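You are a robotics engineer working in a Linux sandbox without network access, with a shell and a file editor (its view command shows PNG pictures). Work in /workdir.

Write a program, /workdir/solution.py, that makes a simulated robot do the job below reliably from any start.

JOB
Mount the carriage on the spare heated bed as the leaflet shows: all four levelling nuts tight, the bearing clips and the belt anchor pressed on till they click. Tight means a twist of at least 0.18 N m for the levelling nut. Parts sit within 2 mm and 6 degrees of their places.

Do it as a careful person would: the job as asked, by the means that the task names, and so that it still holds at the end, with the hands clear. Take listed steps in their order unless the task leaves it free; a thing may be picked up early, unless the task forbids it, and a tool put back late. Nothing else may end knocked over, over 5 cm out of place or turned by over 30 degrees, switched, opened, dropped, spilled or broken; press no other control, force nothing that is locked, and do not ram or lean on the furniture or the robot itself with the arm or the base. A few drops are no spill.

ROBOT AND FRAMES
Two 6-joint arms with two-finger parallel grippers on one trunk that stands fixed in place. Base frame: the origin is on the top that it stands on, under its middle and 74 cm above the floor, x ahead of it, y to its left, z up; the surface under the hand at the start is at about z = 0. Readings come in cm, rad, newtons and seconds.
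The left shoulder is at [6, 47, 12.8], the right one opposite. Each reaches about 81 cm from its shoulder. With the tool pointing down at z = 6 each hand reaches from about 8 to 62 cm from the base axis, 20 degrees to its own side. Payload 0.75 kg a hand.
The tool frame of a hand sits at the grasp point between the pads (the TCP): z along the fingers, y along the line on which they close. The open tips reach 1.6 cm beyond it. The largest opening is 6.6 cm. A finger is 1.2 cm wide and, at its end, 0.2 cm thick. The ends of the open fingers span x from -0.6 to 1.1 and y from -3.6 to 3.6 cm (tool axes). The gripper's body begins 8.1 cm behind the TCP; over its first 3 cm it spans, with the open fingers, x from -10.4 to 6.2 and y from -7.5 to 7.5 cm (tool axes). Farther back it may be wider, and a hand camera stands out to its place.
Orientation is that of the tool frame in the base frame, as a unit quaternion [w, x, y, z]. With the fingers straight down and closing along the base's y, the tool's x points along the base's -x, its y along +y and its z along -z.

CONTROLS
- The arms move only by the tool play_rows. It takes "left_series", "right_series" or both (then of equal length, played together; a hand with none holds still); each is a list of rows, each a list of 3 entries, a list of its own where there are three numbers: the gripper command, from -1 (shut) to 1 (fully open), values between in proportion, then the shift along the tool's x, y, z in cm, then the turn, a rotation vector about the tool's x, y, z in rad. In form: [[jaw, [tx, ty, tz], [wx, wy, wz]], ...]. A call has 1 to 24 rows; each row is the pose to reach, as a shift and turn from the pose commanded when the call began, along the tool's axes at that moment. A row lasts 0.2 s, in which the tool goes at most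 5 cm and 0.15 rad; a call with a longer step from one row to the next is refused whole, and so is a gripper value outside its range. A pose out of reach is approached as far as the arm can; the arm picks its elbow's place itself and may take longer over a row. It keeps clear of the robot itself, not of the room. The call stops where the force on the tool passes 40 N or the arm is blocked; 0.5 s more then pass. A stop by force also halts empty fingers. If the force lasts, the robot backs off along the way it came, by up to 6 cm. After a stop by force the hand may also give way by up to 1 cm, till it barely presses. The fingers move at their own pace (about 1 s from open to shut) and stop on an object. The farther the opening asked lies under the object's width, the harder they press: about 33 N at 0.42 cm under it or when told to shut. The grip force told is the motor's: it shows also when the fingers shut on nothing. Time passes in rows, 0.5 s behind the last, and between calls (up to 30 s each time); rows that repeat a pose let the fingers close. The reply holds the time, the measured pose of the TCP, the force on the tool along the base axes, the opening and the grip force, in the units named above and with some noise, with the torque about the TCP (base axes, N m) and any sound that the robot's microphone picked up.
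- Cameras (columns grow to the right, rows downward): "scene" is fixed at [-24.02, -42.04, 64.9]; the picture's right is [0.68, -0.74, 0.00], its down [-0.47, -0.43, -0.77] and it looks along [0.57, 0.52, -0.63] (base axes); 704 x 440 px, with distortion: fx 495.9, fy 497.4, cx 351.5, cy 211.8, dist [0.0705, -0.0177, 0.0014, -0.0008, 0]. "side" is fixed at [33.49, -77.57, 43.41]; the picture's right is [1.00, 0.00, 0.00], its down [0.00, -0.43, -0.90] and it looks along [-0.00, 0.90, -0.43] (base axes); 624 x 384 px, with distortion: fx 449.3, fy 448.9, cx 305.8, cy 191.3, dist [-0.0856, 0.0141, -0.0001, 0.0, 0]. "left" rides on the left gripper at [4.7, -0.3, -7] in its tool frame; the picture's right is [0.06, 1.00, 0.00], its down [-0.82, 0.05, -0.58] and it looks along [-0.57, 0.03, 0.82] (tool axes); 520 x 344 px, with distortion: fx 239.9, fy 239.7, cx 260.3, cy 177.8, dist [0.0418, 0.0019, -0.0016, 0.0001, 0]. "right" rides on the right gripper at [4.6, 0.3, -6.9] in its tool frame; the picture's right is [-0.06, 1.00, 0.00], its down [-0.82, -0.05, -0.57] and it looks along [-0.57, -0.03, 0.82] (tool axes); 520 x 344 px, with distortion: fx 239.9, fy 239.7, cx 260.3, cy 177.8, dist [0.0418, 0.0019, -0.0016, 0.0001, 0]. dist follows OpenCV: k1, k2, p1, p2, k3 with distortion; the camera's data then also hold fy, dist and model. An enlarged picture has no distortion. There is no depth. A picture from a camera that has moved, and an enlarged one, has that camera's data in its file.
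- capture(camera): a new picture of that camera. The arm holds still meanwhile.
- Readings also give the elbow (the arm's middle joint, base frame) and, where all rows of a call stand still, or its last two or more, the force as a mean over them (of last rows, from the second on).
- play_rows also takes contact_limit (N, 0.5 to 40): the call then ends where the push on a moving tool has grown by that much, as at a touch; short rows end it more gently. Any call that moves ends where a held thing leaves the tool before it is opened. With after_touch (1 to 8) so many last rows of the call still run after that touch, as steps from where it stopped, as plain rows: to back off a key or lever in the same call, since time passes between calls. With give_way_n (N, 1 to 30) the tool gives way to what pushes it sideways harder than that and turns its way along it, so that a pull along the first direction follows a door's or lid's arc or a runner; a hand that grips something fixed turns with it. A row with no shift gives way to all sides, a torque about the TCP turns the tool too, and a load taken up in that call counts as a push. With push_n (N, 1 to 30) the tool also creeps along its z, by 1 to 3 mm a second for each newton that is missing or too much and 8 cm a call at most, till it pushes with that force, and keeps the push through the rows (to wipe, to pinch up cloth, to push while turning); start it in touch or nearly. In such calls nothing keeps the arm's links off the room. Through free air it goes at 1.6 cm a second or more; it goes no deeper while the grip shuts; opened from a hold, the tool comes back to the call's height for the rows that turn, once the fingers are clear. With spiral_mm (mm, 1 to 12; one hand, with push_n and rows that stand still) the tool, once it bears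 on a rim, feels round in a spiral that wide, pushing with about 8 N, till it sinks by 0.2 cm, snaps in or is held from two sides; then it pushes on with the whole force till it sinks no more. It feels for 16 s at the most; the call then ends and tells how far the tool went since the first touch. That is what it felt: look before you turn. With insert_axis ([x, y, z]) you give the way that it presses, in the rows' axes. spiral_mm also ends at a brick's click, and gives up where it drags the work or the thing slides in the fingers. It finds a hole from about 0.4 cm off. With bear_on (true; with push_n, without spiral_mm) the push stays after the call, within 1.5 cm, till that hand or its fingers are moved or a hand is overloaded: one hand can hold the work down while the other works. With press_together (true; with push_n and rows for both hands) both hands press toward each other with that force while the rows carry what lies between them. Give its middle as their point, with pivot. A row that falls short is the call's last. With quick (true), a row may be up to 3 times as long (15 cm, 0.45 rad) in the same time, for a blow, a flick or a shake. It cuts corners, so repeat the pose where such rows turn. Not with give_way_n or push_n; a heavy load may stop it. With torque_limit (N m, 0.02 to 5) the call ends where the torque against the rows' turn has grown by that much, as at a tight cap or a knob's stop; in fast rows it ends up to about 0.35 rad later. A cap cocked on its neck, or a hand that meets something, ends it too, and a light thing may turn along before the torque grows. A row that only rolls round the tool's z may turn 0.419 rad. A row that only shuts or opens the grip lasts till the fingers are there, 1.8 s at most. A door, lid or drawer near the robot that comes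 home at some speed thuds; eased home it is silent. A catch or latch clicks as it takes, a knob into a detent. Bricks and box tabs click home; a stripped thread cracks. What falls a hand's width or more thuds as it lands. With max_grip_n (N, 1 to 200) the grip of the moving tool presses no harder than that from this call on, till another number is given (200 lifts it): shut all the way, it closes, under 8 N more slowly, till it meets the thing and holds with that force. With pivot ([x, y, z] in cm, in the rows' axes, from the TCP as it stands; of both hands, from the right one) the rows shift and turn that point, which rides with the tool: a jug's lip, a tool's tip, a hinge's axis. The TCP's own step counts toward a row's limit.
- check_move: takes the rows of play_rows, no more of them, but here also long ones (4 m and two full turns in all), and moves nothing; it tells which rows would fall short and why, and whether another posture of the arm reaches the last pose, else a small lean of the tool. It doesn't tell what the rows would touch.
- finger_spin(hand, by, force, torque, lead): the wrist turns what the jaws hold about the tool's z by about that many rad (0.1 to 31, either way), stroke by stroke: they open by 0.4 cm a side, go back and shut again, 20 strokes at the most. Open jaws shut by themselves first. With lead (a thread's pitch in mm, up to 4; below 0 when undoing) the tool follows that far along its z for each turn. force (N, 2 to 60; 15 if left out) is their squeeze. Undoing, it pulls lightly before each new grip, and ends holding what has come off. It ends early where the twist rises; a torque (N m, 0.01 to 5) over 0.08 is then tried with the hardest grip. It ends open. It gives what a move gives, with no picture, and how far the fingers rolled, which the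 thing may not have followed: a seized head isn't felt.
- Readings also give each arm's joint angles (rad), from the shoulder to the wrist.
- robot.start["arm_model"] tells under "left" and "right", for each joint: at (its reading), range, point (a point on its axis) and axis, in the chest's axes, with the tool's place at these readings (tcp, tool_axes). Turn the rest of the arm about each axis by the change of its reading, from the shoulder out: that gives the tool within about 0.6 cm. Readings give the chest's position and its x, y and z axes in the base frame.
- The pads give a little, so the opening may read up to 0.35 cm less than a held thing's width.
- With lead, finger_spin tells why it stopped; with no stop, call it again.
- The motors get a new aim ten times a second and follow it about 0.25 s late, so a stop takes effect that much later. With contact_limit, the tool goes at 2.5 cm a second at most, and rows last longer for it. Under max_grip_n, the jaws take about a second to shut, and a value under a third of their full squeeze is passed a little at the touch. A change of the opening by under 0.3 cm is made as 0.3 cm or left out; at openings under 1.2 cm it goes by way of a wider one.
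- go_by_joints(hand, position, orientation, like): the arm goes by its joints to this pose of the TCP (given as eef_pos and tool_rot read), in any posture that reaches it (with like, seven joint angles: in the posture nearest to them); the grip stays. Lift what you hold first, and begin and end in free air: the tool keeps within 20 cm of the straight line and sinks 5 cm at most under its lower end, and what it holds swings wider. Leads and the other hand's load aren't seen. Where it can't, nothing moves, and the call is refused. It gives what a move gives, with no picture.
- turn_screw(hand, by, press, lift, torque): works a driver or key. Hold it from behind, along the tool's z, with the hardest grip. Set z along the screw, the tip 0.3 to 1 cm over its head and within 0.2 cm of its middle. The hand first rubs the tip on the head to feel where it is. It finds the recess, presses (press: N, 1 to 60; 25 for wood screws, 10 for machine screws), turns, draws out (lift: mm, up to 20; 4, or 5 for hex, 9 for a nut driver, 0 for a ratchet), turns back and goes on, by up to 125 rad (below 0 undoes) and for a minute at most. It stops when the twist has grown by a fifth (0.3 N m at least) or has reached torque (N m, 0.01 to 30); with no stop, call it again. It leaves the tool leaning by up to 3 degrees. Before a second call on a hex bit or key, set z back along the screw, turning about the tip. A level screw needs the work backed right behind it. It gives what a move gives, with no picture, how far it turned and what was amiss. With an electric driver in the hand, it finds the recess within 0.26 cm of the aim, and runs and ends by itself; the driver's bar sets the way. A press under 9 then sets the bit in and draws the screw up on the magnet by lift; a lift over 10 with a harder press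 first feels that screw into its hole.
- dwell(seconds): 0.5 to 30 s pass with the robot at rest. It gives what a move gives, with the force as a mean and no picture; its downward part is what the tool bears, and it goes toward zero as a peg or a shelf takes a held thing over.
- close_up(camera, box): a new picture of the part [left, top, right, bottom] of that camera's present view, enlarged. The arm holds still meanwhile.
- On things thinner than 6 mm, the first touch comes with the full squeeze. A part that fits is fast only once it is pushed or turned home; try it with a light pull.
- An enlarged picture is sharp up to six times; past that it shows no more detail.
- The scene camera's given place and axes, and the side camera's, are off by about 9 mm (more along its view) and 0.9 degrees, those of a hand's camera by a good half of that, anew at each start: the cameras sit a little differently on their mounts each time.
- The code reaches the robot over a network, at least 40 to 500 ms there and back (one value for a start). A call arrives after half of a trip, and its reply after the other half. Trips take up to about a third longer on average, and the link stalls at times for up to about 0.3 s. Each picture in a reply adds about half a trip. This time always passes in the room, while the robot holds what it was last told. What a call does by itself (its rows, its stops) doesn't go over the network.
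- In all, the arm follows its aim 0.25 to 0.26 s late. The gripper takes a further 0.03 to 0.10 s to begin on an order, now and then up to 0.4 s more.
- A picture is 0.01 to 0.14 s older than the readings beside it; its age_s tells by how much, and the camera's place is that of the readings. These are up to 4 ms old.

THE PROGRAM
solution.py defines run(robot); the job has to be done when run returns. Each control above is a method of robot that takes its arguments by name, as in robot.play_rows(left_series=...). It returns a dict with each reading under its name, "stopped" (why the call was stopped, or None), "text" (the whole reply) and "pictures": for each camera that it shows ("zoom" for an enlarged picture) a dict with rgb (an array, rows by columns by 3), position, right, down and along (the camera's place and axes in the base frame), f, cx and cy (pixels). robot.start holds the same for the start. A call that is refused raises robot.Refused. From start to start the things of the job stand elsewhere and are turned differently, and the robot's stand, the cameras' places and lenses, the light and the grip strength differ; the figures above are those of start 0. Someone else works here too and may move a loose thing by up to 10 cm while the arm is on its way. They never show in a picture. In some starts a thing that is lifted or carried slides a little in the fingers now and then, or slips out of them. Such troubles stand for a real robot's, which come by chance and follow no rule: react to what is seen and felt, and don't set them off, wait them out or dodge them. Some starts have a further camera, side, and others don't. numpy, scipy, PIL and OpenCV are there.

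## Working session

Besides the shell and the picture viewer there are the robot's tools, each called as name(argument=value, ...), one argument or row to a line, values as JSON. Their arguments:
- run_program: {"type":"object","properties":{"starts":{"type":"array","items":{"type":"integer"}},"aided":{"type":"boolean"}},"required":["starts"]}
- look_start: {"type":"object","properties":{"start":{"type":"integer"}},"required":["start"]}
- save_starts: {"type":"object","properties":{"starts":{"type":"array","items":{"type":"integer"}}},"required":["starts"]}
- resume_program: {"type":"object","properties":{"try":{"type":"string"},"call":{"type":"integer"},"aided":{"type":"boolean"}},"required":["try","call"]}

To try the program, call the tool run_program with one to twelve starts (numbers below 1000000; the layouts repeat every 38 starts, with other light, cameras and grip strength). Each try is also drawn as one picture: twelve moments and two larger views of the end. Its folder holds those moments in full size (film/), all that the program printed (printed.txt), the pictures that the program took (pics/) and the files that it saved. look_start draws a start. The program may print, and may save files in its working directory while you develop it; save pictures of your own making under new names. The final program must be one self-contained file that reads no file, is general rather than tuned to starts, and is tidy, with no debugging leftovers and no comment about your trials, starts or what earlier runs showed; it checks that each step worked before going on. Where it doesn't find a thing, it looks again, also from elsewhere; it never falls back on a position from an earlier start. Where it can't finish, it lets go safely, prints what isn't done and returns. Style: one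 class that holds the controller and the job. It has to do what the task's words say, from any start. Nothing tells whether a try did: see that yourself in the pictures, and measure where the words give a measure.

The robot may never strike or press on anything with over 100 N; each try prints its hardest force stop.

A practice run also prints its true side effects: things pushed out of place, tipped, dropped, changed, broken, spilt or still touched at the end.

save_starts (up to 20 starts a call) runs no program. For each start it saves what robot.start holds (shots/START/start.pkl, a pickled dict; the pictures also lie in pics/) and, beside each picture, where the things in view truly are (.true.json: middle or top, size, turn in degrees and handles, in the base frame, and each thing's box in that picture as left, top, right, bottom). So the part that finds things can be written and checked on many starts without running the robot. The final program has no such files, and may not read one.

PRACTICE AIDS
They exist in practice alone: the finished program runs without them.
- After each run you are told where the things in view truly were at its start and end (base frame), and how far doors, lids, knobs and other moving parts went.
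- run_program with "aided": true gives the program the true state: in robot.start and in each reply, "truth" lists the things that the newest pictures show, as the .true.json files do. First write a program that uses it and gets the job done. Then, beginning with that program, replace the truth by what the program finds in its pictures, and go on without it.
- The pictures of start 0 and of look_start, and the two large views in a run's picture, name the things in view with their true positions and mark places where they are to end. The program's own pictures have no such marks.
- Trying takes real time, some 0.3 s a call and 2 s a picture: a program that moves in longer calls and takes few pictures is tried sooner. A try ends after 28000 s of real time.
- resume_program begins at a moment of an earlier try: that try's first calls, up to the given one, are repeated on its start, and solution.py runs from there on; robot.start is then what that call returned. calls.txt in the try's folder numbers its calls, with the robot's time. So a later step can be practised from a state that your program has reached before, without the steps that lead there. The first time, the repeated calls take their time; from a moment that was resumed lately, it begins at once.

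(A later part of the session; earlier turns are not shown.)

run_program(
  starts=[0],
  aided=true,
)

```text
start 0: the program ran to its end; ended at 9 s after 16 calls; force stops 0; side effects: none; picture: runs/003_start0/film.png
truly, at the start (base frame, cm): bed carriage middle [35.9, 36.7, 1.9], turned 180.0 degrees; silicone spacer middle [19.2, -1.1, 0.9], turned 89.0 degrees; linear bearing middle [22.8, -21.1, 0.7], turned 86.0 degrees; silicone spacer middle [45.9, -17.6, 0.9], turned 175.0 degrees; linear bearing middle [41.6, -12.2, 0.7], turned 26.0 degrees; silicone spacer middle [8.8, -14.0, 0.9], turned -115.0 degrees; linear bearing middle [48.3, 18.5, 0.7], turned -29.0 degrees; silicone spacer middle [23.2, -14.0, 0.9], turned -141.0 degrees; linear bearing middle [55.9, -11.7, 0.7], turned 67.0 degrees; levelling nut middle [48.4, 0.2, 0.5], turned -101.0 degrees; levelling nut middle [21.1, -31.1, 0.5], turned 8.0 degrees; levelling nut middle [54.4, -17.6, 0.5], turned 127.0 degrees; levelling nut middle [46.4, -23.8, 0.5], turned -53.0 degrees; bearing clip middle [17.3, 3.2, 1.0], turned -65.0 degrees; bearing clip middle [22.3, -7.3, 1.0], turned -76.0 degrees; bearing clip middle [19.1, -16.5, 1.0], turned -76.0 degrees
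truly, at the end (base frame, cm): bed carriage middle [35.9, 36.7, 1.9], turned 180.0 degrees; silicone spacer middle [19.2, -1.1, 0.9], turned 89.0 degrees; linear bearing middle [22.8, -21.1, 0.7], turned 86.0 degrees; silicone spacer middle [45.9, -17.6, 0.9], turned 175.0 degrees; linear bearing middle [41.6, -12.2, 0.7], turned 26.0 degrees; silicone spacer middle [8.8, -14.0, 0.9], turned -115.0 degrees; linear bearing middle [48.3, 18.5, 0.7], turned -29.0 degrees; silicone spacer middle [23.2, -14.0, 0.9], turned -141.0 degrees; linear bearing middle [55.9, -11.7, 0.7], turned 67.0 degrees; levelling nut middle [48.4, 0.2, 0.5], turned -101.0 degrees; levelling nut middle [21.1, -31.1, 0.5], turned 8.0 degrees; levelling nut middle [54.4, -17.6, 0.5], turned 127.0 degrees; levelling nut middle [46.4, -23.8, 0.5], turned -53.0 degrees; bearing clip middle [17.3, 3.2, 1.0], turned -65.0 degrees; bearing clip middle [22.3, -7.3, 1.0], turned -76.0 degrees; bearing clip middle [19.1, -16.5, 1.0], turned -76.0 degrees
 [5.0, -7.7, 1.7]
left_wrist_torque: [0.07, 0.06, 0.04]
left_gripper_width: 6.6
left_gripper_force: 0.0
left_joint angles: [1.038, 0.283, 0.0, 1.408, -0.38, 1.286, 1.11]
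left_elbow: [13.1, 34.89, 40.0]
right_eef_pos: [30.21, -24.69, 24.04]
right_tool_rot: [-0.01, -0.001, 1.0, -0.01]
right_wrist_force: [2.5, 3.4, 1.0]
right_wrist_torque: [0.12, -0.14, 0.0]
right_gripper_width: 6.6
right_gripper_force: 0.0
right_joint angles: [0.745, -0.082, 0.0, 1.625, 0.0, 1.625, 0.742]
right_elbow: [8.6, -44.6, 43.21]
chest position: [-0.01, 0.02, 12.81]
chest axes: [[1.0, 0.0, 0.0], [0.0, 1.0, 0.0], [0.0, 0.0, 1.0]]
taken
1.59 times; it has an f, cx and cy of its own
clock: 4.7
left_eef_pos: [30.25, 35.93, 13.19]
left_tool_rot: [-0.183, 0.0, 0.983, 0.008]
left_wrist_force: [5.1, -1.2, 0.0]
left_wrist_torque: [0.02, -0.16, 0.02]
left_gripper_width: 6.6
left_gripper_force: 0.0
left_joint angles: [0.347, -0.014, 0.0, 1.962, 0.11, 1.546, 0.323]
left_elbow: [11.22, 45.1, 42.9]
right_eef_pos: [30.19, -24.71, 24.05]
right_tool_rot: [-0.01, -0.001, 1.0, -0.01]
right_wrist_force: [2.1, 3.1, 0.6]
right_wrist_torque: [0.12, -0.12, -0.02]
right_gripper_width: 6.6
right_gripper_force: 0.1
right_joint angles: [0.745, -0.082, 0.0, 1.627, 0.0, 1.627, 0.742]
right_elbow: [8.49, -44.7, 43.2]
chest position: [-0.01, 0.02, 12.81]
chest axes: [[1.0, 0.0, 0.0], [0.0, 1.0, 0.0], [0.0, 0.0, 1.0]]
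taken
1.61 times; it has an f, cx and cy of its own
clock: 6.7
left_eef_pos: [25.18, 44.84, 27.13]
left_tool_rot: [-0.015, 0.001, 1.0, 0.0]
left_wrist_force: [0.7, -1.1, -3.0]
left_wrist_torque: [-0.09, -0.12, 0.0]
left_gripper_width: 6.6
left_gripper_force: 0.1
left_joint angles: [0.108, -0.517, 0.0, 1.911, 0.003, 1.778, 0.106]
left_elbow: [-3.61, 48.0, 41.82]
right_eef_pos: [30.18, -24.74, 24.06]
right_tool_rot: [-0.01, -0.001, 1.0, -0.01]
right_wrist_force: [2.6, 2.8, 0.0]
right_wrist_torque: [0.1, -0.08, 0.0]
right_gripper_width: 6.6
right_gripper_force: 0.0
right_joint angles: [0.744, -0.084, 0.0, 1.627, 0.0, 1.627, 0.742]
right_elbow: [8.49, -44.7, 43.2]
chest position: [-0.01, 0.02, 12.81]
chest axes: [[1.0, 0.0001, 0.0], [-0.0001, 1.0, 0.0], [0.0, 0.0, 1.0]]
taken
3.44 times; it has an f, cx and cy of its own (442, 704, 3)
3.54 times; it has an f, cx and cy of its own
4.93 times; it has an f, cx and cy of its own
3.70 times; it has an f, cx and cy of its own
5.58 times; it has an f, cx and cy of its own
3.58 times; it has an f, cx and cy of its own
3.46 times; it has an f, cx and cy of its own
```

```bash
cd /workdir; ls runs/003_start0 runs/003_start0/*; cat runs/003_start0/calls.txt; head -50 runs/003_start0/printed.txt
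```

```text
runs/003_start0/calls.txt
runs/003_start0/film.png
runs/003_start0/printed.txt
runs/003_start0/solution.py

runs/003_start0:
calls.txt
film
film.png
pics
printed.txt
solution.py

runs/003_start0/film:
00_0s.png
01_0s.png
02_5s.png
03_5s.png
04_5s.png
05_5s.png
06_7s.png
07_7s.png
08_7s.png
09_7s.png
10_9s.png
11_9s.png

runs/003_start0/pics:
000_left.json
000_left.png
000_right.json
000_right.png
000_scene.json
000_scene.png
000_side.json
000_side.png
003_left.json
003_left.png
004_zoom.json
004_zoom.png
006_left.json
006_left.png
007_zoom.json
007_zoom.png
010_scene.json
010_scene.png
011_zoom.json
011_zoom.png
012_zoom.json
012_zoom.png
013_zoom.json
013_zoom.png
014_zoom.json
014_zoom.png
015_zoom.json
015_zoom.png
016_zoom.json
016_zoom.png
017_zoom.json
017_zoom.png
1 1.1 s go_by_joints
2 2.5 s go_by_joints
3 2.7 s capture
4 3.0 s close_up
5 4.7 s go_by_joints
6 4.9 s capture
7 5.2 s close_up
8 6.7 s go_by_joints
9 6.8 s capture
10 7.1 s close_up
11 7.3 s close_up
12 7.6 s close_up
13 7.9 s close_up
14 8.1 s close_up
15 8.4 s close_up
16 8.6 s close_up
clock: 1.1
left_eef_pos: [32.98, 12.91, 24.22]
left_tool_rot: [-0.004, 0.0, 1.0, 0.005]
left_wrist_force: [-1.6, 2.0, -2.0]
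left_wrist_torque: [-0.17, -0.05, -0.04]
left_gripper_width: 6.6
left_gripper_force: 0.0
left_joint angles: [0.901, 0.281, 0.0, 1.147, 0.002, 1.728, 0.899]
left_elbow: [14.71, 35.99, 40.0]
right_eef_pos: [30.32, -24.54, 24.07]
right_tool_rot: [-0.007, 0.0, 1.0, -0.007]
right_wrist_force: [3.5, 3.8, 1.5]
right_wrist_torque: [0.14, -0.1, 0.01]
right_gripper_width: 6.6
right_gripper_force: 0.0
right_joint angles: [0.745, -0.08, 0.0, 1.623, 0.0, 1.62, 0.745]
right_elbow: [8.6, -44.6, 43.21]
chest position: [-0.01, 0.02, 12.81]
chest axes: [[1.0, 0.0, 0.0], [0.0, 1.0, 0.0], [0.0, 0.0, 1.0]]
clock: 2.5
left_eef_pos: [36.12, 9.82, 18.04]
left_tool_rot: [0.202, 0.003, 0.979, 0.016]
left_wrist_force: [5.0, -7.7, 1.7]
left_wrist_torque: [0.07, 0.06, 0.04]
left_gripper_width: 6.6
left_gripper_force: 0.0
left_joint angles: [1.038, 0.283, 0.0, 1.408, -0.38, 1.286, 1.11]
left_elbow: [13.1, 34.89, 40.0]
right_eef_pos: [30.21, -24.69, 24.04]
right_tool_rot: [-0.01, -0.001, 1.0, -0.01]
right_wrist_force: [2.5, 3.4, 1.0]
right_wrist_torque: [0.12, -0.14, 0.0]
right_gripper_width: 6.6
right_gripper_force: 0.0
right_joint angles: [0.745, -0.082, 0.0, 1.625, 0.0, 1.625, 0.742]
right_elbow: [8.6, -44.6, 43.21]
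chest position: [-0.01, 0.02, 12.81]
chest axes: [[1.0, 0.0, 0.0], [0.0, 1.0, 0.0], [0.0, 0.0, 1.0]]
taken
1.59 times; it has an f, cx and cy of its own
clock: 4.7
left_eef_pos: [30.25, 35.93, 13.19]
left_tool_rot: [-0.183, 0.0, 0.983, 0.008]
left_wrist_force: [5.1, -1.2, 0.0]
left_wrist_torque: [0.02, -0.16, 0.02]
left_gripper_width: 6.6
left_gripper_force: 0.0
left_joint angles: [0.347, -0.014, 0.0, 1.962, 0.11, 1.546, 0.323]
left_elbow: [11.22, 45.1, 42.9]
right_eef_pos: [30.19, -24.71, 24.05]
```

View /workdir/runs/003_start0/pics/003_left.png

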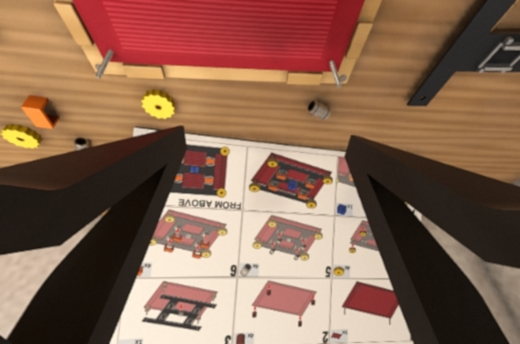

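```bash
cd /workdir; python3 - <<'E'
import cv2,numpy as np
p='runs/003_start0/pics/'
def sheet(names,out,cols=2,size=(704,442)):
    l=[cv2.resize(cv2.imread(p+n),size) for n in names]
    while len(l)%cols: l.append(l[0]*0)
    cv2.imwrite(out,np.vstack([np.hstack(l[j:j+cols]) for j in range(0,len(l),cols)]))
sheet(['011_zoom.png','012_zoom.png','013_zoom.png','014_zoom.png','015_zoom.png','016_zoom.png'],'v/a.png')
E
```

```text
(no output)
```

View /workdir/v/a.png

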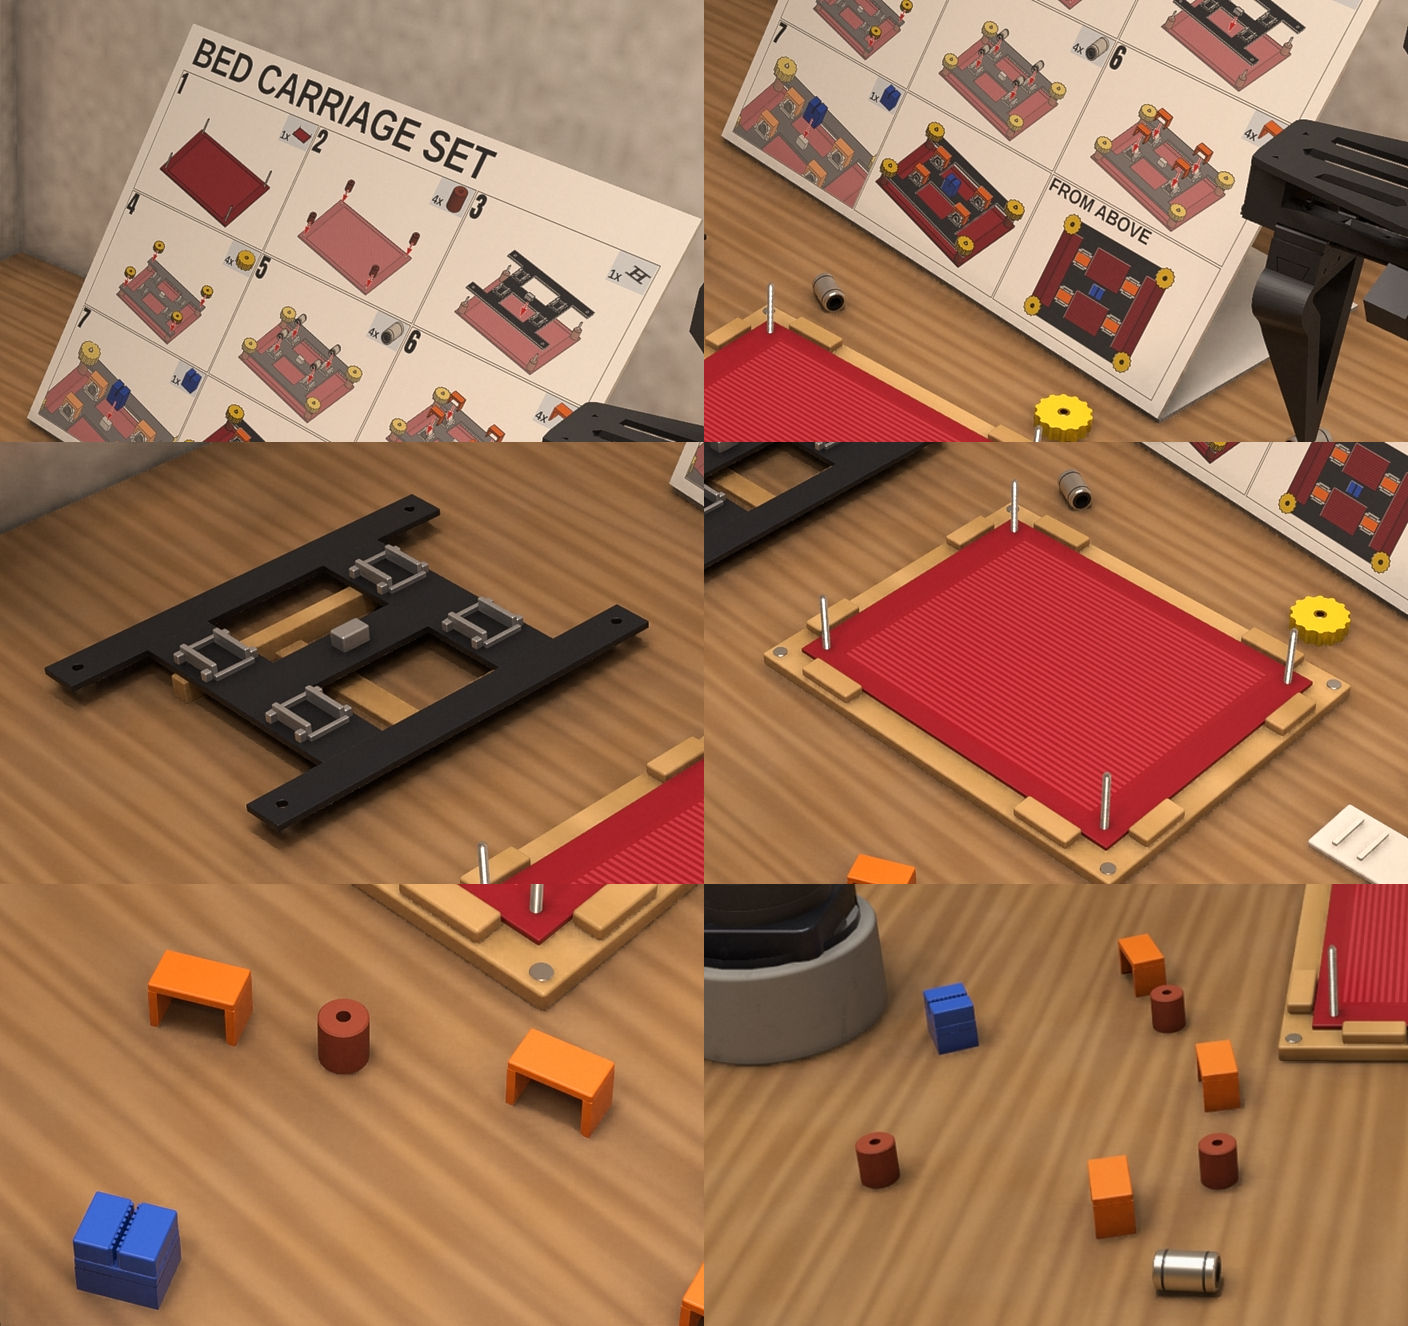

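```bash
cd /workdir; mkdir -p dev; cat > dev/base.py <<'E'
import numpy as np, cv2, pickle, os, sys, time
from scipy.spatial.transform import Rotation as Rot
np.set_printoptions(precision=3,suppress=True,linewidth=200)
def q2R(q): return Rot.from_quat([q[1],q[2],q[3],q[0]]).as_matrix()
def R2q(R):
    q=Rot.from_matrix(R).as_quat(); return [float(q[3]),float(q[0]),float(q[1]),float(q[2])]
DOWN=np.diag([-1.,1,-1])
def down(yaw,pitch=0):
    return Rot.from_euler('z',yaw,degrees=True).as_matrix()@Rot.from_euler('y',-pitch,degrees=True).as_matrix()@DOWN
class X:
    def __init__(s,robot):
        s.robot=robot; s.log=[]; s.r=robot.start; s.cmd={}; s.jaw={'left':1,'right':1}
        s.log.append(('start',{},robot.start))
    def call(s,name,**kw):
        r=getattr(s.robot,name)(**kw)
        if 'clock' in r and 'left_eef_pos' in r: s.r=r
        s.log.append((name,dict(kw,cmd={h:(c[0].copy(),c[1].copy()) for h,c in s.cmd.items()}),r)); return r
    def go(s,h,p,R,**kw):
        s.cmd[h]=(np.array(p,float),R)
        return s.call('go_by_joints',hand=h,position=list(map(float,p)),orientation=R2q(R),**kw)
    def to(s,h,p,R=None,jaw=None,n=None,hold=0,**kw):
        p0,R0=s.cmd[h]; R=R0 if R is None else R; p=np.array(p,float)
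        if jaw is not None: s.jaw[h]=jaw
        d=R0.T@(p-p0); w=Rot.from_matrix(R0.T@R).as_rotvec()
        n=n or int(max(1,np.ceil(np.linalg.norm(d)/3),np.ceil(np.linalg.norm(w)/.12)))
        rows=[[float(s.jaw[h]),list(map(float,d*min(1,k/n))),list(map(float,w*min(1,k/n)))] for k in range(1,n+1+hold)]
        s.cmd[h]=(p,R)
        return s.call('play_rows',**{h+'_series':rows},**kw)
    def cap(s,c): return s.call('capture',camera=c)
    def zoom(s,c,box): return s.call('close_up',camera=c,box=[int(b) for b in box])
    def save(s):
        pickle.dump(s.log,open('log.pkl','wb'))
E
cat dev/base.py > solution.py; cat >> solution.py <<'E'
def run(robot):
    x=X(robot); print(os.getcwd(), os.path.exists('/workdir/dev/base.py'))
    x.go('right',[30,-30,25],down(0))
    x.go('left',[44,12,22],down(0,15))
    x.cap('left')
    x.go('left',[40,12,26],down(0,15))
    x.cap('left')
    for box in ([185,130,335,230],[185,200,335,300]):
        x.zoom('left',box)
    x.go('left',[34,10,18],down(0,-25))
    x.cap('left')
    x.zoom('left',[100,0,420,212])
    x.go('left',[34,37,16],down(0,-25))
    x.cap('left')
    x.zoom('left',[100,0,420,212])
    x.go('left',[38,37,7],down(0,0))
    x.cap('left')
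    x.zoom('left',[170,40,350,160])
    x.go('left',[36,37,7],down(-90,0))
    x.cap('left')
    x.zoom('left',[170,40,350,160])
    x.go('left',[30,12,15],down(0,0))
    x.dwell=x.call('dwell',seconds=2)
    p=np.array([30,12,15.])
    def show(t):
        r=x.r; print(t,r['clock'],x.cmd['left'][0],np.array(r['left_eef_pos'])-x.cmd['left'][0],np.degrees(Rot.from_matrix(q2R(r['left_tool_rot'])@x.cmd['left'][1].T).as_rotvec()),r['left_wrist_force'],r['left_joint angles'], list(r.get('pictures',{})))
    show('rest')
    for ax in range(3):
        for d in [.1]*8+[-.1]*12+[.1]*4:
            p[ax]+=d
            x.to('left',p); show('ax%d'%ax)
    for k in range(5):
        x.call('dwell',seconds=2); show('dwell')
    print(x.log[-6][2]['text'])
    x.save()
E
```

```text
(no output)
```

run_program(
  starts=[0],
  aided=true,
)

```text
start 0: the program ran to its end; ended at 97 s after 98 calls; force stops 0; side effects: none; picture: runs/004_start0/film.png
truly, at the start (base frame, cm): bed carriage middle [35.9, 36.7, 1.9], turned 180.0 degrees; silicone spacer middle [19.2, -1.1, 0.9], turned 89.0 degrees; linear bearing middle [22.8, -21.1, 0.7], turned 86.0 degrees; silicone spacer middle [45.9, -17.6, 0.9], turned 175.0 degrees; linear bearing middle [41.6, -12.2, 0.7], turned 26.0 degrees; silicone spacer middle [8.8, -14.0, 0.9], turned -115.0 degrees; linear bearing middle [48.3, 18.5, 0.7], turned -29.0 degrees; silicone spacer middle [23.2, -14.0, 0.9], turned -141.0 degrees; linear bearing middle [55.9, -11.7, 0.7], turned 67.0 degrees; levelling nut middle [48.4, 0.2, 0.5], turned -101.0 degrees; levelling nut middle [21.1, -31.1, 0.5], turned 8.0 degrees; levelling nut middle [54.4, -17.6, 0.5], turned 127.0 degrees; levelling nut middle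 [46.4, -23.8, 0.5], turned -53.0 degrees; bearing clip middle [17.3, 3.2, 1.0], turned -65.0 degrees; bearing clip middle [22.3, -7.3, 1.0], turned -76.0 degrees; bearing clip middle [19.1, -16.5, 1.0], turned -76.0 degrees
truly, at the end (base frame, cm): bed carriage middle [35.9, 36.7, 1.9], turned 180.0 degrees; silicone spacer middle [19.2, -1.1, 0.9], turned 89.0 degrees; linear bearing middle [22.8, -21.1, 0.7], turned 86.0 degrees; silicone spacer middle [45.9, -17.6, 0.9], turned 175.0 degrees; linear bearing middle [41.6, -12.2, 0.7], turned 26.0 degrees; silicone spacer middle [8.8, -14.0, 0.9], turned -115.0 degrees; linear bearing middle [48.3, 18.5, 0.7], turned -29.0 degrees; silicone spacer middle [23.2, -14.0, 0.9], turned -141.0 degrees; linear bearing middle [55.9, -11.7, 0.7], turned 67.0 degrees; levelling nut middle [48.4, 0.2, 0.5], turned -101.0 degrees; levelling nut middle [21.1, -31.1, 0.5], turned 8.0 degrees; levelling nut middle [54.4, -17.6, 0.5], turned 127.0 degrees; levelling nut middle [46.4, -23.8, 0.5], turned -53.0 degrees; bearing clip middle [17.3, 3.2, 1.0], turned -65.0 degrees; bearing clip middle [22.3, -7.3, 1.0], turned -76.0 degrees; bearing clip middle [19.1, -16.5, 1.0], turned -76.0 degrees
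 0.573 -0.229] [1.5, -2.3, 2.7] [0.97, 0.257, 0.0, 1.515, 0.002, 1.389, 0.965] []
ax2 77.6 [30.  12.  14.8] [-0.03 -0.01 -0.47] [ 0.688  0.458 -0.229] [1.2, -2.5, 2.6] [0.97, 0.257, 0.0, 1.517, 0.002, 1.386, 0.965] []
ax2 78.6 [30.  12.  14.7] [-0.05  0.   -0.57] [ 0.688  0.458 -0.229] [2.1, -2.8, 2.5] [0.97, 0.257, 0.0, 1.522, 0.002, 1.379, 0.965] []
ax2 79.5 [30.  12.  14.6] [-0.03 -0.04 -0.49] [ 0.573  0.458 -0.229] [0.8, -1.8, 2.9] [0.97, 0.257, 0.0, 1.524, 0.002, 1.375, 0.965] []
ax2 80.4 [30.  12.  14.7] [-0.03 -0.04 -0.61] [ 0.573  0.458 -0.229] [0.7, -2.1, 2.5] [0.97, 0.257, 0.0, 1.524, 0.002, 1.375, 0.965] []
ax2 81.3 [30.  12.  14.8] [-0.04 -0.03 -0.72] [ 0.573  0.458 -0.229] [-0.1, -0.9, 0.3] [0.97, 0.257, 0.0, 1.524, 0.002, 1.375, 0.965] []
ax2 82.2 [30.  12.  14.9] [-0.09  0.02 -0.81] [ 0.802  0.573 -0.229] [-0.3, 1.0, -1.2] [0.97, 0.257, 0.0, 1.524, 0.002, 1.377, 0.965] []
ax2 83.0 [30. 12. 15.] [-0.1   0.07 -0.93] [ 0.917  0.688 -0.229] [-2.0, 1.5, -0.9] [0.97, 0.257, 0.0, 1.524, 0.002, 1.381, 0.965] []
dwell 85.7 [30. 12. 15.] [-0.09  0.05 -0.9 ] [ 0.917  0.688 -0.229] [-1.9, 1.9, -0.4] [0.97, 0.257, 0.0, 1.524, 0.002, 1.382, 0.965] []
dwell 88.4 [30. 12. 15.] [-0.09  0.07 -0.84] [ 0.917  0.688 -0.229] [-0.5, 1.9, -0.2] [0.97, 0.257, 0.0, 1.522, 0.002, 1.382, 0.965] []
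dwell 91.1 [30. 12. 15.] [-0.09  0.06 -0.83] [ 0.917  0.573 -0.229] [-1.3, 0.5, -0.8] [0.97, 0.257, 0.0, 1.522, 0.002, 1.382, 0.965] []
dwell 93.8 [30. 12. 15.] [-0.08  0.06 -0.82] [ 0.917  0.573 -0.229] [-0.1, 0.7, -1.0] [0.97, 0.257, 0.0, 1.522, 0.002, 1.384, 0.965] []
dwell 96.5 [30. 12. 15.] [-0.08  0.05 -0.81] [ 0.917  0.688 -0.229] [-0.1, 0.2, -0.3] [0.97, 0.257, 0.0, 1.52, 0.002, 1.384, 0.965] []
clock: 83.0
left_eef_pos: [29.9, 12.07, 14.07]
left_tool_rot: [-0.006, 0.002, 1.0, 0.008]
left_wrist_force: [-2.0, 1.5, -0.9]
left_wrist_torque: [-0.13, -0.12, 0.0]
left_gripper_width: 6.6
left_gripper_force: 0.1
left_joint angles: [0.97, 0.257, 0.0, 1.524, 0.002, 1.381, 0.965]
left_elbow: [13.59, 35.99, 40.31]
right_eef_pos: [30.05, -29.97, 24.49]
right_tool_rot: [-0.006, 0.0, 1.0, -0.005]
right_wrist_force: [0.5, 0.0, 0.6]
right_wrist_torque: [-0.02, 0.01, 0.03]
right_gripper_width: 6.6
right_gripper_force: 0.1
right_joint angles: [0.616, -0.202, 0.0, 1.737, -0.002, 1.625, 0.616]
right_elbow: [5.9, -47.1, 43.39]
left joints allow a turn about the tool's z of: [4.014, -2.094]
chest position: [-0.01, 0.02, 12.81]
chest axes: [[1.0, 0.0, 0.0], [0.0, 1.0, 0.0], [0.0, 0.0, 1.0]]
```

```bash
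cd /workdir; d=$(ls -d runs/* | tail -1); ls $d $d/pics | head -60; cut -c1-170 $d/printed.txt | head -60
```

```text
runs/004_start0:
calls.txt
film
film.png
log.pkl
pics
printed.txt
solution.py

runs/004_start0/pics:
000_left.json
000_left.png
000_right.json
000_right.png
000_scene.json
000_scene.png
000_side.json
000_side.png
003_left.json
003_left.png
005_left.json
005_left.png
006_zoom.json
006_zoom.png
007_zoom.json
007_zoom.png
010_left.json
010_left.png
011_zoom.json
011_zoom.png
013_left.json
013_left.png
014_zoom.json
014_zoom.png
016_left.json
016_left.png
017_zoom.json
017_zoom.png
020_left.json
020_left.png
021_zoom.json
021_zoom.png
/workdir/runs/004_start0 True
rest 18.7 [30. 12. 15.] [-0.06  0.24 -0.53] [ 0.573  0.344 -0.344] [-3.6, 4.0, -0.5] [0.967, 0.246, 0.0, 1.527, 0.002, 1.382, 0.962] []
ax0 19.6 [30.1 12.  15. ] [-0.15  0.24 -0.51] [ 0.573  0.458 -0.344] [-4.1, 6.6, -3.2] [0.967, 0.246, 0.0, 1.525, 0.002, 1.384, 0.962] []
ax0 20.5 [30.2 12.  15. ] [-0.24  0.23 -0.49] [ 0.573  0.458 -0.344] [-2.7, 5.5, -1.5] [0.967, 0.246, 0.0, 1.524, 0.002, 1.384, 0.962] []
ax0 21.4 [30.3 12.  15. ] [-0.29  0.19 -0.5 ] [ 0.573  0.458 -0.344] [-4.2, 6.1, -2.0] [0.967, 0.25, 0.0, 1.52, 0.002, 1.386, 0.962] []
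ax0 22.3 [30.4 12.  15. ] [-0.29  0.23 -0.5 ] [ 0.573  0.458 -0.229] [-3.3, 3.2, -1.5] [0.963, 0.25, 0.0, 1.52, 0.002, 1.386, 0.96] []
ax0 23.2 [30.5 12.  15. ] [-0.34  0.18 -0.57] [ 0.573  0.458 -0.229] [-4.6, 5.7, -1.4] [0.963, 0.253, 0.0, 1.517, 0.002, 1.386, 0.958] []
ax0 24.1 [30.6 12.  15. ] [-0.27  0.21 -0.5 ] [ 0.573  0.458 -0.229] [-4.4, 5.4, -1.7] [0.96, 0.255, 0.0, 1.513, 0.002, 1.388, 0.956] []
ax0 24.9 [30.7 12.  15. ] [-0.3   0.17 -0.53] [ 0.573  0.458 -0.229] [-3.9, 5.4, -3.5] [0.96, 0.257, 0.0, 1.511, 0.002, 1.389, 0.955] []
ax0 25.8 [30.8 12.  15. ] [-0.27  0.2  -0.54] [ 0.573  0.458 -0.229] [-4.1, 5.7, -1.5] [0.956, 0.258, 0.0, 1.51, 0.002, 1.389, 0.951] []
ax0 26.7 [30.7 12.  15. ] [-0.16  0.18 -0.52] [ 0.573  0.458 -0.229] [-2.5, 5.1, -1.0] [0.956, 0.258, 0.0, 1.508, 0.002, 1.389, 0.951] []
ax0 27.6 [30.6 12.  15. ] [-0.05  0.17 -0.52] [ 0.573  0.458 -0.229] [-2.1, 3.2, -1.2] [0.956, 0.258, 0.0, 1.508, 0.002, 1.389, 0.951] []
ax0 28.5 [30.5 12.  15. ] [-0.    0.17 -0.52] [ 0.573  0.458 -0.229] [-0.2, 0.7, -0.5] [0.958, 0.258, 0.0, 1.508, 0.002, 1.389, 0.953] []
ax0 29.4 [30.4 12.  15. ] [ 0.06  0.1  -0.54] [ 0.573  0.458 -0.229] [-0.7, 1.2, -0.5] [0.96, 0.26, 0.0, 1.508, 0.002, 1.389, 0.955] []
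ax0 30.2 [30.3 12.  15. ] [ 0.07  0.06 -0.54] [ 0.573  0.458 -0.229] [1.3, -2.3, 1.6] [0.962, 0.26, 0.0, 1.508, 0.002, 1.389, 0.956] []
ax0 31.1 [30.2 12.  15. ] [ 0.06  0.01 -0.57] [ 0.688  0.458 -0.229] [1.2, -1.5, 2.2] [0.963, 0.26, 0.0, 1.508, 0.002, 1.389, 0.958] []
ax0 32.0 [30.1 12.  15. ] [ 0.1   0.07 -0.72] [ 0.802  0.573 -0.229] [2.8, -2.2, 1.8] [0.963, 0.26, 0.0, 1.513, 0.002, 1.388, 0.958] []
ax0 32.9 [30. 12. 15.] [ 0.1   0.07 -0.74] [ 0.917  0.688 -0.229] [2.0, -2.9, 2.0] [0.967, 0.26, 0.0, 1.515, 0.002, 1.388, 0.962] []
ax0 33.8 [29.9 12.  15. ] [ 0.08  0.01 -0.76] [ 0.917  0.688 -0.229] [2.6, -2.6, 2.5] [0.969, 0.26, 0.0, 1.515, 0.002, 1.388, 0.963] []
ax0 34.7 [29.8 12.  15. ] [ 0.17  0.02 -0.78] [ 0.917  0.688 -0.229] [1.3, -2.3, 1.1] [0.969, 0.26, 0.0, 1.515, 0.002, 1.388, 0.963] []
ax0 35.6 [29.7 12.  15. ] [ 0.16  0.01 -0.88] [ 1.146  0.802 -0.229] [2.5, -4.1, 1.0] [0.972, 0.26, 0.0, 1.518, 0.002, 1.388, 0.967] []
ax0 36.5 [29.6 12.  15. ] [ 0.09  0.03 -0.96] [ 1.26   0.917 -0.229] [3.0, -4.0, 1.7] [0.974, 0.26, 0.0, 1.522, 0.002, 1.388, 0.97] []
ax0 37.4 [29.7 12.  15. ] [-0.02  0.04 -0.97] [ 1.26   0.917 -0.229] [1.7, -2.5, 0.2] [0.976, 0.26, 0.0, 1.524, 0.002, 1.388, 0.97] []
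ax0 38.3 [29.8 12.  15. ] [-0.11  0.03 -0.98] [ 1.26   0.917 -0.229] [-0.4, -2.2, 0.3] [0.976, 0.258, 0.0, 1.524, 0.002, 1.386, 0.97] []
ax0 39.2 [29.9 12.  15. ] [-0.21  0.04 -0.97] [ 1.26   0.917 -0.229] [0.3, 0.0, -0.8] [0.974, 0.258, 0.0, 1.524, 0.002, 1.386, 0.97] []
ax0 40.1 [30. 12. 15.] [-0.21  0.09 -0.96] [ 1.26   0.917 -0.229] [-1.3, 1.2, -1.3] [0.972, 0.258, 0.0, 1.524, 0.002, 1.386, 0.969] []
ax1 40.9 [30.  12.1 15. ] [-0.2  -0.01 -0.95] [ 1.26   0.917 -0.115] [-0.6, 0.6, -0.7] [0.972, 0.258, 0.0, 1.522, 0.002, 1.386, 0.969] []
ax1 41.8 [30.  12.2 15. ] [-0.14 -0.06 -0.95] [ 1.26   0.917 -0.229] [1.6, -2.2, 0.9] [0.97, 0.258, 0.0, 1.522, 0.002, 1.386, 0.967] []
ax1 42.7 [30.  12.3 15. ] [-0.1  -0.11 -0.96] [ 1.26   0.917 -0.229] [3.1, -5.0, 1.0] [0.969, 0.258, 0.0, 1.524, 0.002, 1.386, 0.965] []
ax1 43.6 [30.  12.4 15. ] [-0.06 -0.13 -1.01] [ 1.26   0.917 -0.229] [3.0, -4.4, 1.3] [0.967, 0.258, 0.0, 1.525, 0.002, 1.386, 0.963] []
ax1 44.5 [30.  12.5 15. ] [-0.06 -0.09 -1.24] [ 1.49   1.146 -0.229] [4.1, -5.3, 2.1] [0.965, 0.258, 0.0, 1.532, 0.002, 1.382, 0.962] []
ax1 45.4 [30.  12.6 15. ] [-0.04 -0.13 -1.24] [ 1.49   1.146 -0.229] [2.9, -5.4, 1.7] [0.963, 0.258, 0.0, 1.534, 0.002, 1.382, 0.96] []
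ax1 46.3 [30.  12.7 15. ] [-0.04 -0.21 -1.24] [ 1.49   1.146 -0.229] [3.0, -3.6, 0.5] [0.963, 0.257, 0.0, 1.534, 0.002, 1.382, 0.96] []
ax1 47.2 [30.  12.8 15. ] [-0.09 -0.17 -1.36] [ 1.719  1.146 -0.229] [3.6, -5.7, 1.3] [0.962, 0.257, 0.0, 1.539, 0.002, 1.382, 0.958] []
ax1 48.1 [30.  12.7 15. ] [-0.09 -0.06 -1.36] [ 1.719  1.146 -0.229] [2.7, -4.2, 0.4] [0.962, 0.257, 0.0, 1.541, 0.002, 1.382, 0.958] []
ax1 48.9 [30.  12.6 15. ] [-0.09  0.05 -1.36] [ 1.719  1.146 -0.229] [2.1, -3.9, -0.3] [0.962, 0.257, 0.0, 1.541, 0.002, 1.382, 0.958] []
ax1 49.8 [30.  12.5 15. ] [-0.1   0.16 -1.35] [ 1.719  1.146 -0.229] [2.4, -1.6, -1.1] [0.962, 0.257, 0.0, 1.541, 0.002, 1.382, 0.958] []
ax1 50.8 [30.  12.4 15. ] [-0.09  0.25 -1.34] [ 1.719  1.146 -0.229] [-0.1, 1.5, -2.2] [0.962, 0.255, 0.0, 1.541, 0.002, 1.382, 0.958] []
ax1 51.6 [30.  12.3 15. ] [-0.08  0.31 -1.33] [ 1.604  1.146 -0.229] [-2.1, 3.5, -2.6] [0.963, 0.255, 0.0, 1.539, 0.002, 1.382, 0.958] []
ax1 52.5 [30.  12.2 15. ] [-0.09  0.32 -1.22] [ 1.49   1.146 -0.229] [-1.7, 3.5, -3.1] [0.963, 0.255, 0.0, 1.538, 0.002, 1.382, 0.958] []
ax1 53.4 [30.  12.1 15. ] [-0.08  0.28 -1.11] [ 1.26   0.917 -0.229] [-1.9, 3.7, -2.6] [0.965, 0.255, 0.0, 1.532, 0.002, 1.382, 0.96] []
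ax1 54.2 [30. 12. 15.] [-0.07  0.36 -1.08] [ 1.146  0.917 -0.229] [-2.0, 2.7, -1.9] [0.965, 0.255, 0.0, 1.532, 0.002, 1.382, 0.96] []
ax1 55.1 [30.  11.9 15. ] [-0.05  0.34 -0.91] [ 1.146  0.802 -0.229] [-2.4, 3.9, -3.0] [0.967, 0.255, 0.0, 1.525, 0.002, 1.384, 0.962] []
ax1 56.0 [30.  11.8 15. ] [-0.11  0.36 -0.88] [ 1.031  0.802 -0.229] [-1.9, 5.0, -2.4] [0.969, 0.255, 0.0, 1.525, 0.002, 1.384, 0.963] []
ax1 56.9 [30.  11.7 15. ] [-0.08  0.39 -0.72] [ 0.917  0.573 -0.229] [-4.1, 5.0, -2.0] [0.97, 0.255, 0.0, 1.518, 0.002, 1.386, 0.965] []
ax1 57.7 [30.  11.6 15. ] [-0.05  0.37 -0.61] [ 0.688  0.573 -0.229] [-3.3, 5.4, -2.2] [0.97, 0.257, 0.0, 1.515, 0.002, 1.386, 0.965] []
ax1 58.6 [30.  11.7 15. ] [-0.05  0.25 -0.59] [ 0.688  0.573 -0.229] [-1.7, 3.0, -0.1] [0.97, 0.257, 0.0, 1.515, 0.002, 1.386, 0.965] []
ax1 59.5 [30.  11.8 15. ] [-0.05  0.14 -0.59] [ 0.688  0.573 -0.229] [-2.1, 2.0, -1.1] [0.97, 0.257, 0.0, 1.513, 0.002, 1.388, 0.965] []
ax1 60.4 [30.  11.9 15. ] [-0.05  0.04 -0.59] [ 0.688  0.573 -0.229] [-1.4, 1.8, -1.1] [0.97, 0.257, 0.0, 1.513, 0.002, 1.388, 0.965] []
ax1 61.3 [30. 12. 15.] [-0.05 -0.05 -0.6 ] [ 0.688  0.573 -0.229] [1.9, -3.5, 1.9] [0.97, 0.257, 0.0, 1.513, 0.002, 1.388, 0.965] []
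ax2 62.3 [30.  12.  15.1] [-0.06 -0.03 -0.72] [ 0.802  0.573 -0.229] [1.1, -0.7, 1.7] [0.97, 0.257, 0.0, 1.515, 0.002, 1.388, 0.965] []
ax2 63.2 [30.  12.  15.2] [-0.07  0.   -0.82] [ 0.802  0.573 -0.229] [-1.0, 0.9, -0.6] [0.97, 0.257, 0.0, 1.515, 0.002, 1.389, 0.965] []
ax2 64.1 [30.  12.  15.3] [-0.11  0.03 -0.93] [ 0.917  0.688 -0.229] [-1.3, 2.2, -0.9] [0.97, 0.257, 0.0, 1.515, 0.002, 1.391, 0.965] []
ax2 65.0 [30.  12.  15.4] [-0.13  0.07 -1.02] [ 1.146  0.802 -0.229] [-2.3, 2.7, -2.4] [0.97, 0.257, 0.0, 1.515, 0.002, 1.396, 0.965] []
ax2 65.9 [30.  12.  15.5] [-0.14  0.1  -1.1 ] [ 1.26   0.917 -0.229] [-1.8, 2.4, -2.0] [0.97, 0.257, 0.0, 1.513, 0.002, 1.398, 0.965] []
ax2 66.8 [30.  12.  15.6] [-0.14  0.14 -1.11] [ 1.26   0.917 -0.229] [-2.8, 3.8, -3.1] [0.97, 0.257, 0.0, 1.511, 0.002, 1.401, 0.965] []
ax2 67.7 [30.  12.  15.7] [-0.12  0.12 -1.14] [ 1.26   0.917 -0.229] [-2.4, 3.2, -2.3] [0.97, 0.257, 0.0, 1.508, 0.002, 1.405, 0.965] []
ax2 68.6 [30.  12.  15.8] [-0.11  0.1  -1.21] [ 1.146  0.917 -0.229] [-2.6, 3.2, -2.7] [0.97, 0.257, 0.0, 1.506, 0.002, 1.405, 0.965] []
ax2 69.5 [30.  12.  15.7] [-0.1   0.09 -1.09] [ 1.146  0.917 -0.229] [-1.6, 2.9, -3.1] [0.97, 0.257, 0.0, 1.506, 0.002, 1.405, 0.965] []
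ax2 70.3 [30.  12.  15.6] [-0.12  0.1  -0.94] [ 1.146  0.917 -0.229] [0.3, -0.4, -0.6] [0.97, 0.257, 0.0, 1.506, 0.002, 1.405, 0.965] []
```

```bash
cd /workdir; cat > dev/sheet.py <<'E'
import cv2,numpy as np,sys
def sheet(ims,out,cols=2,size=None):
    ims=[cv2.imread(i) if isinstance(i,str) else i for i in ims]
    size=size or ims[0].shape[1::-1]
    l=[cv2.resize(i,size,interpolation=cv2.INTER_CUBIC if i.shape[1]<size[0] else cv2.INTER_AREA) for i in ims]
    while len(l)%cols: l.append(l[0]*0)
    cv2.imwrite(out,np.vstack([np.hstack(l[j:j+cols]) for j in range(0,len(l),cols)]))
if __name__=='__main__':
    import glob
    d=glob.glob('/workdir/runs/%03d_*'%int(sys.argv[1]))[0]
    ims=[glob.glob(d+'/pics/%03d_*.png'%int(n))[0] for n in sys.argv[3:]]
    sheet(ims,'/workdir/v/a.png',int(sys.argv[2]),(520,344))
E
python3 dev/sheet.py 4 3 3 5 6 7 10 11 13 14 16 17 20 21
```

```text
(no output)
```

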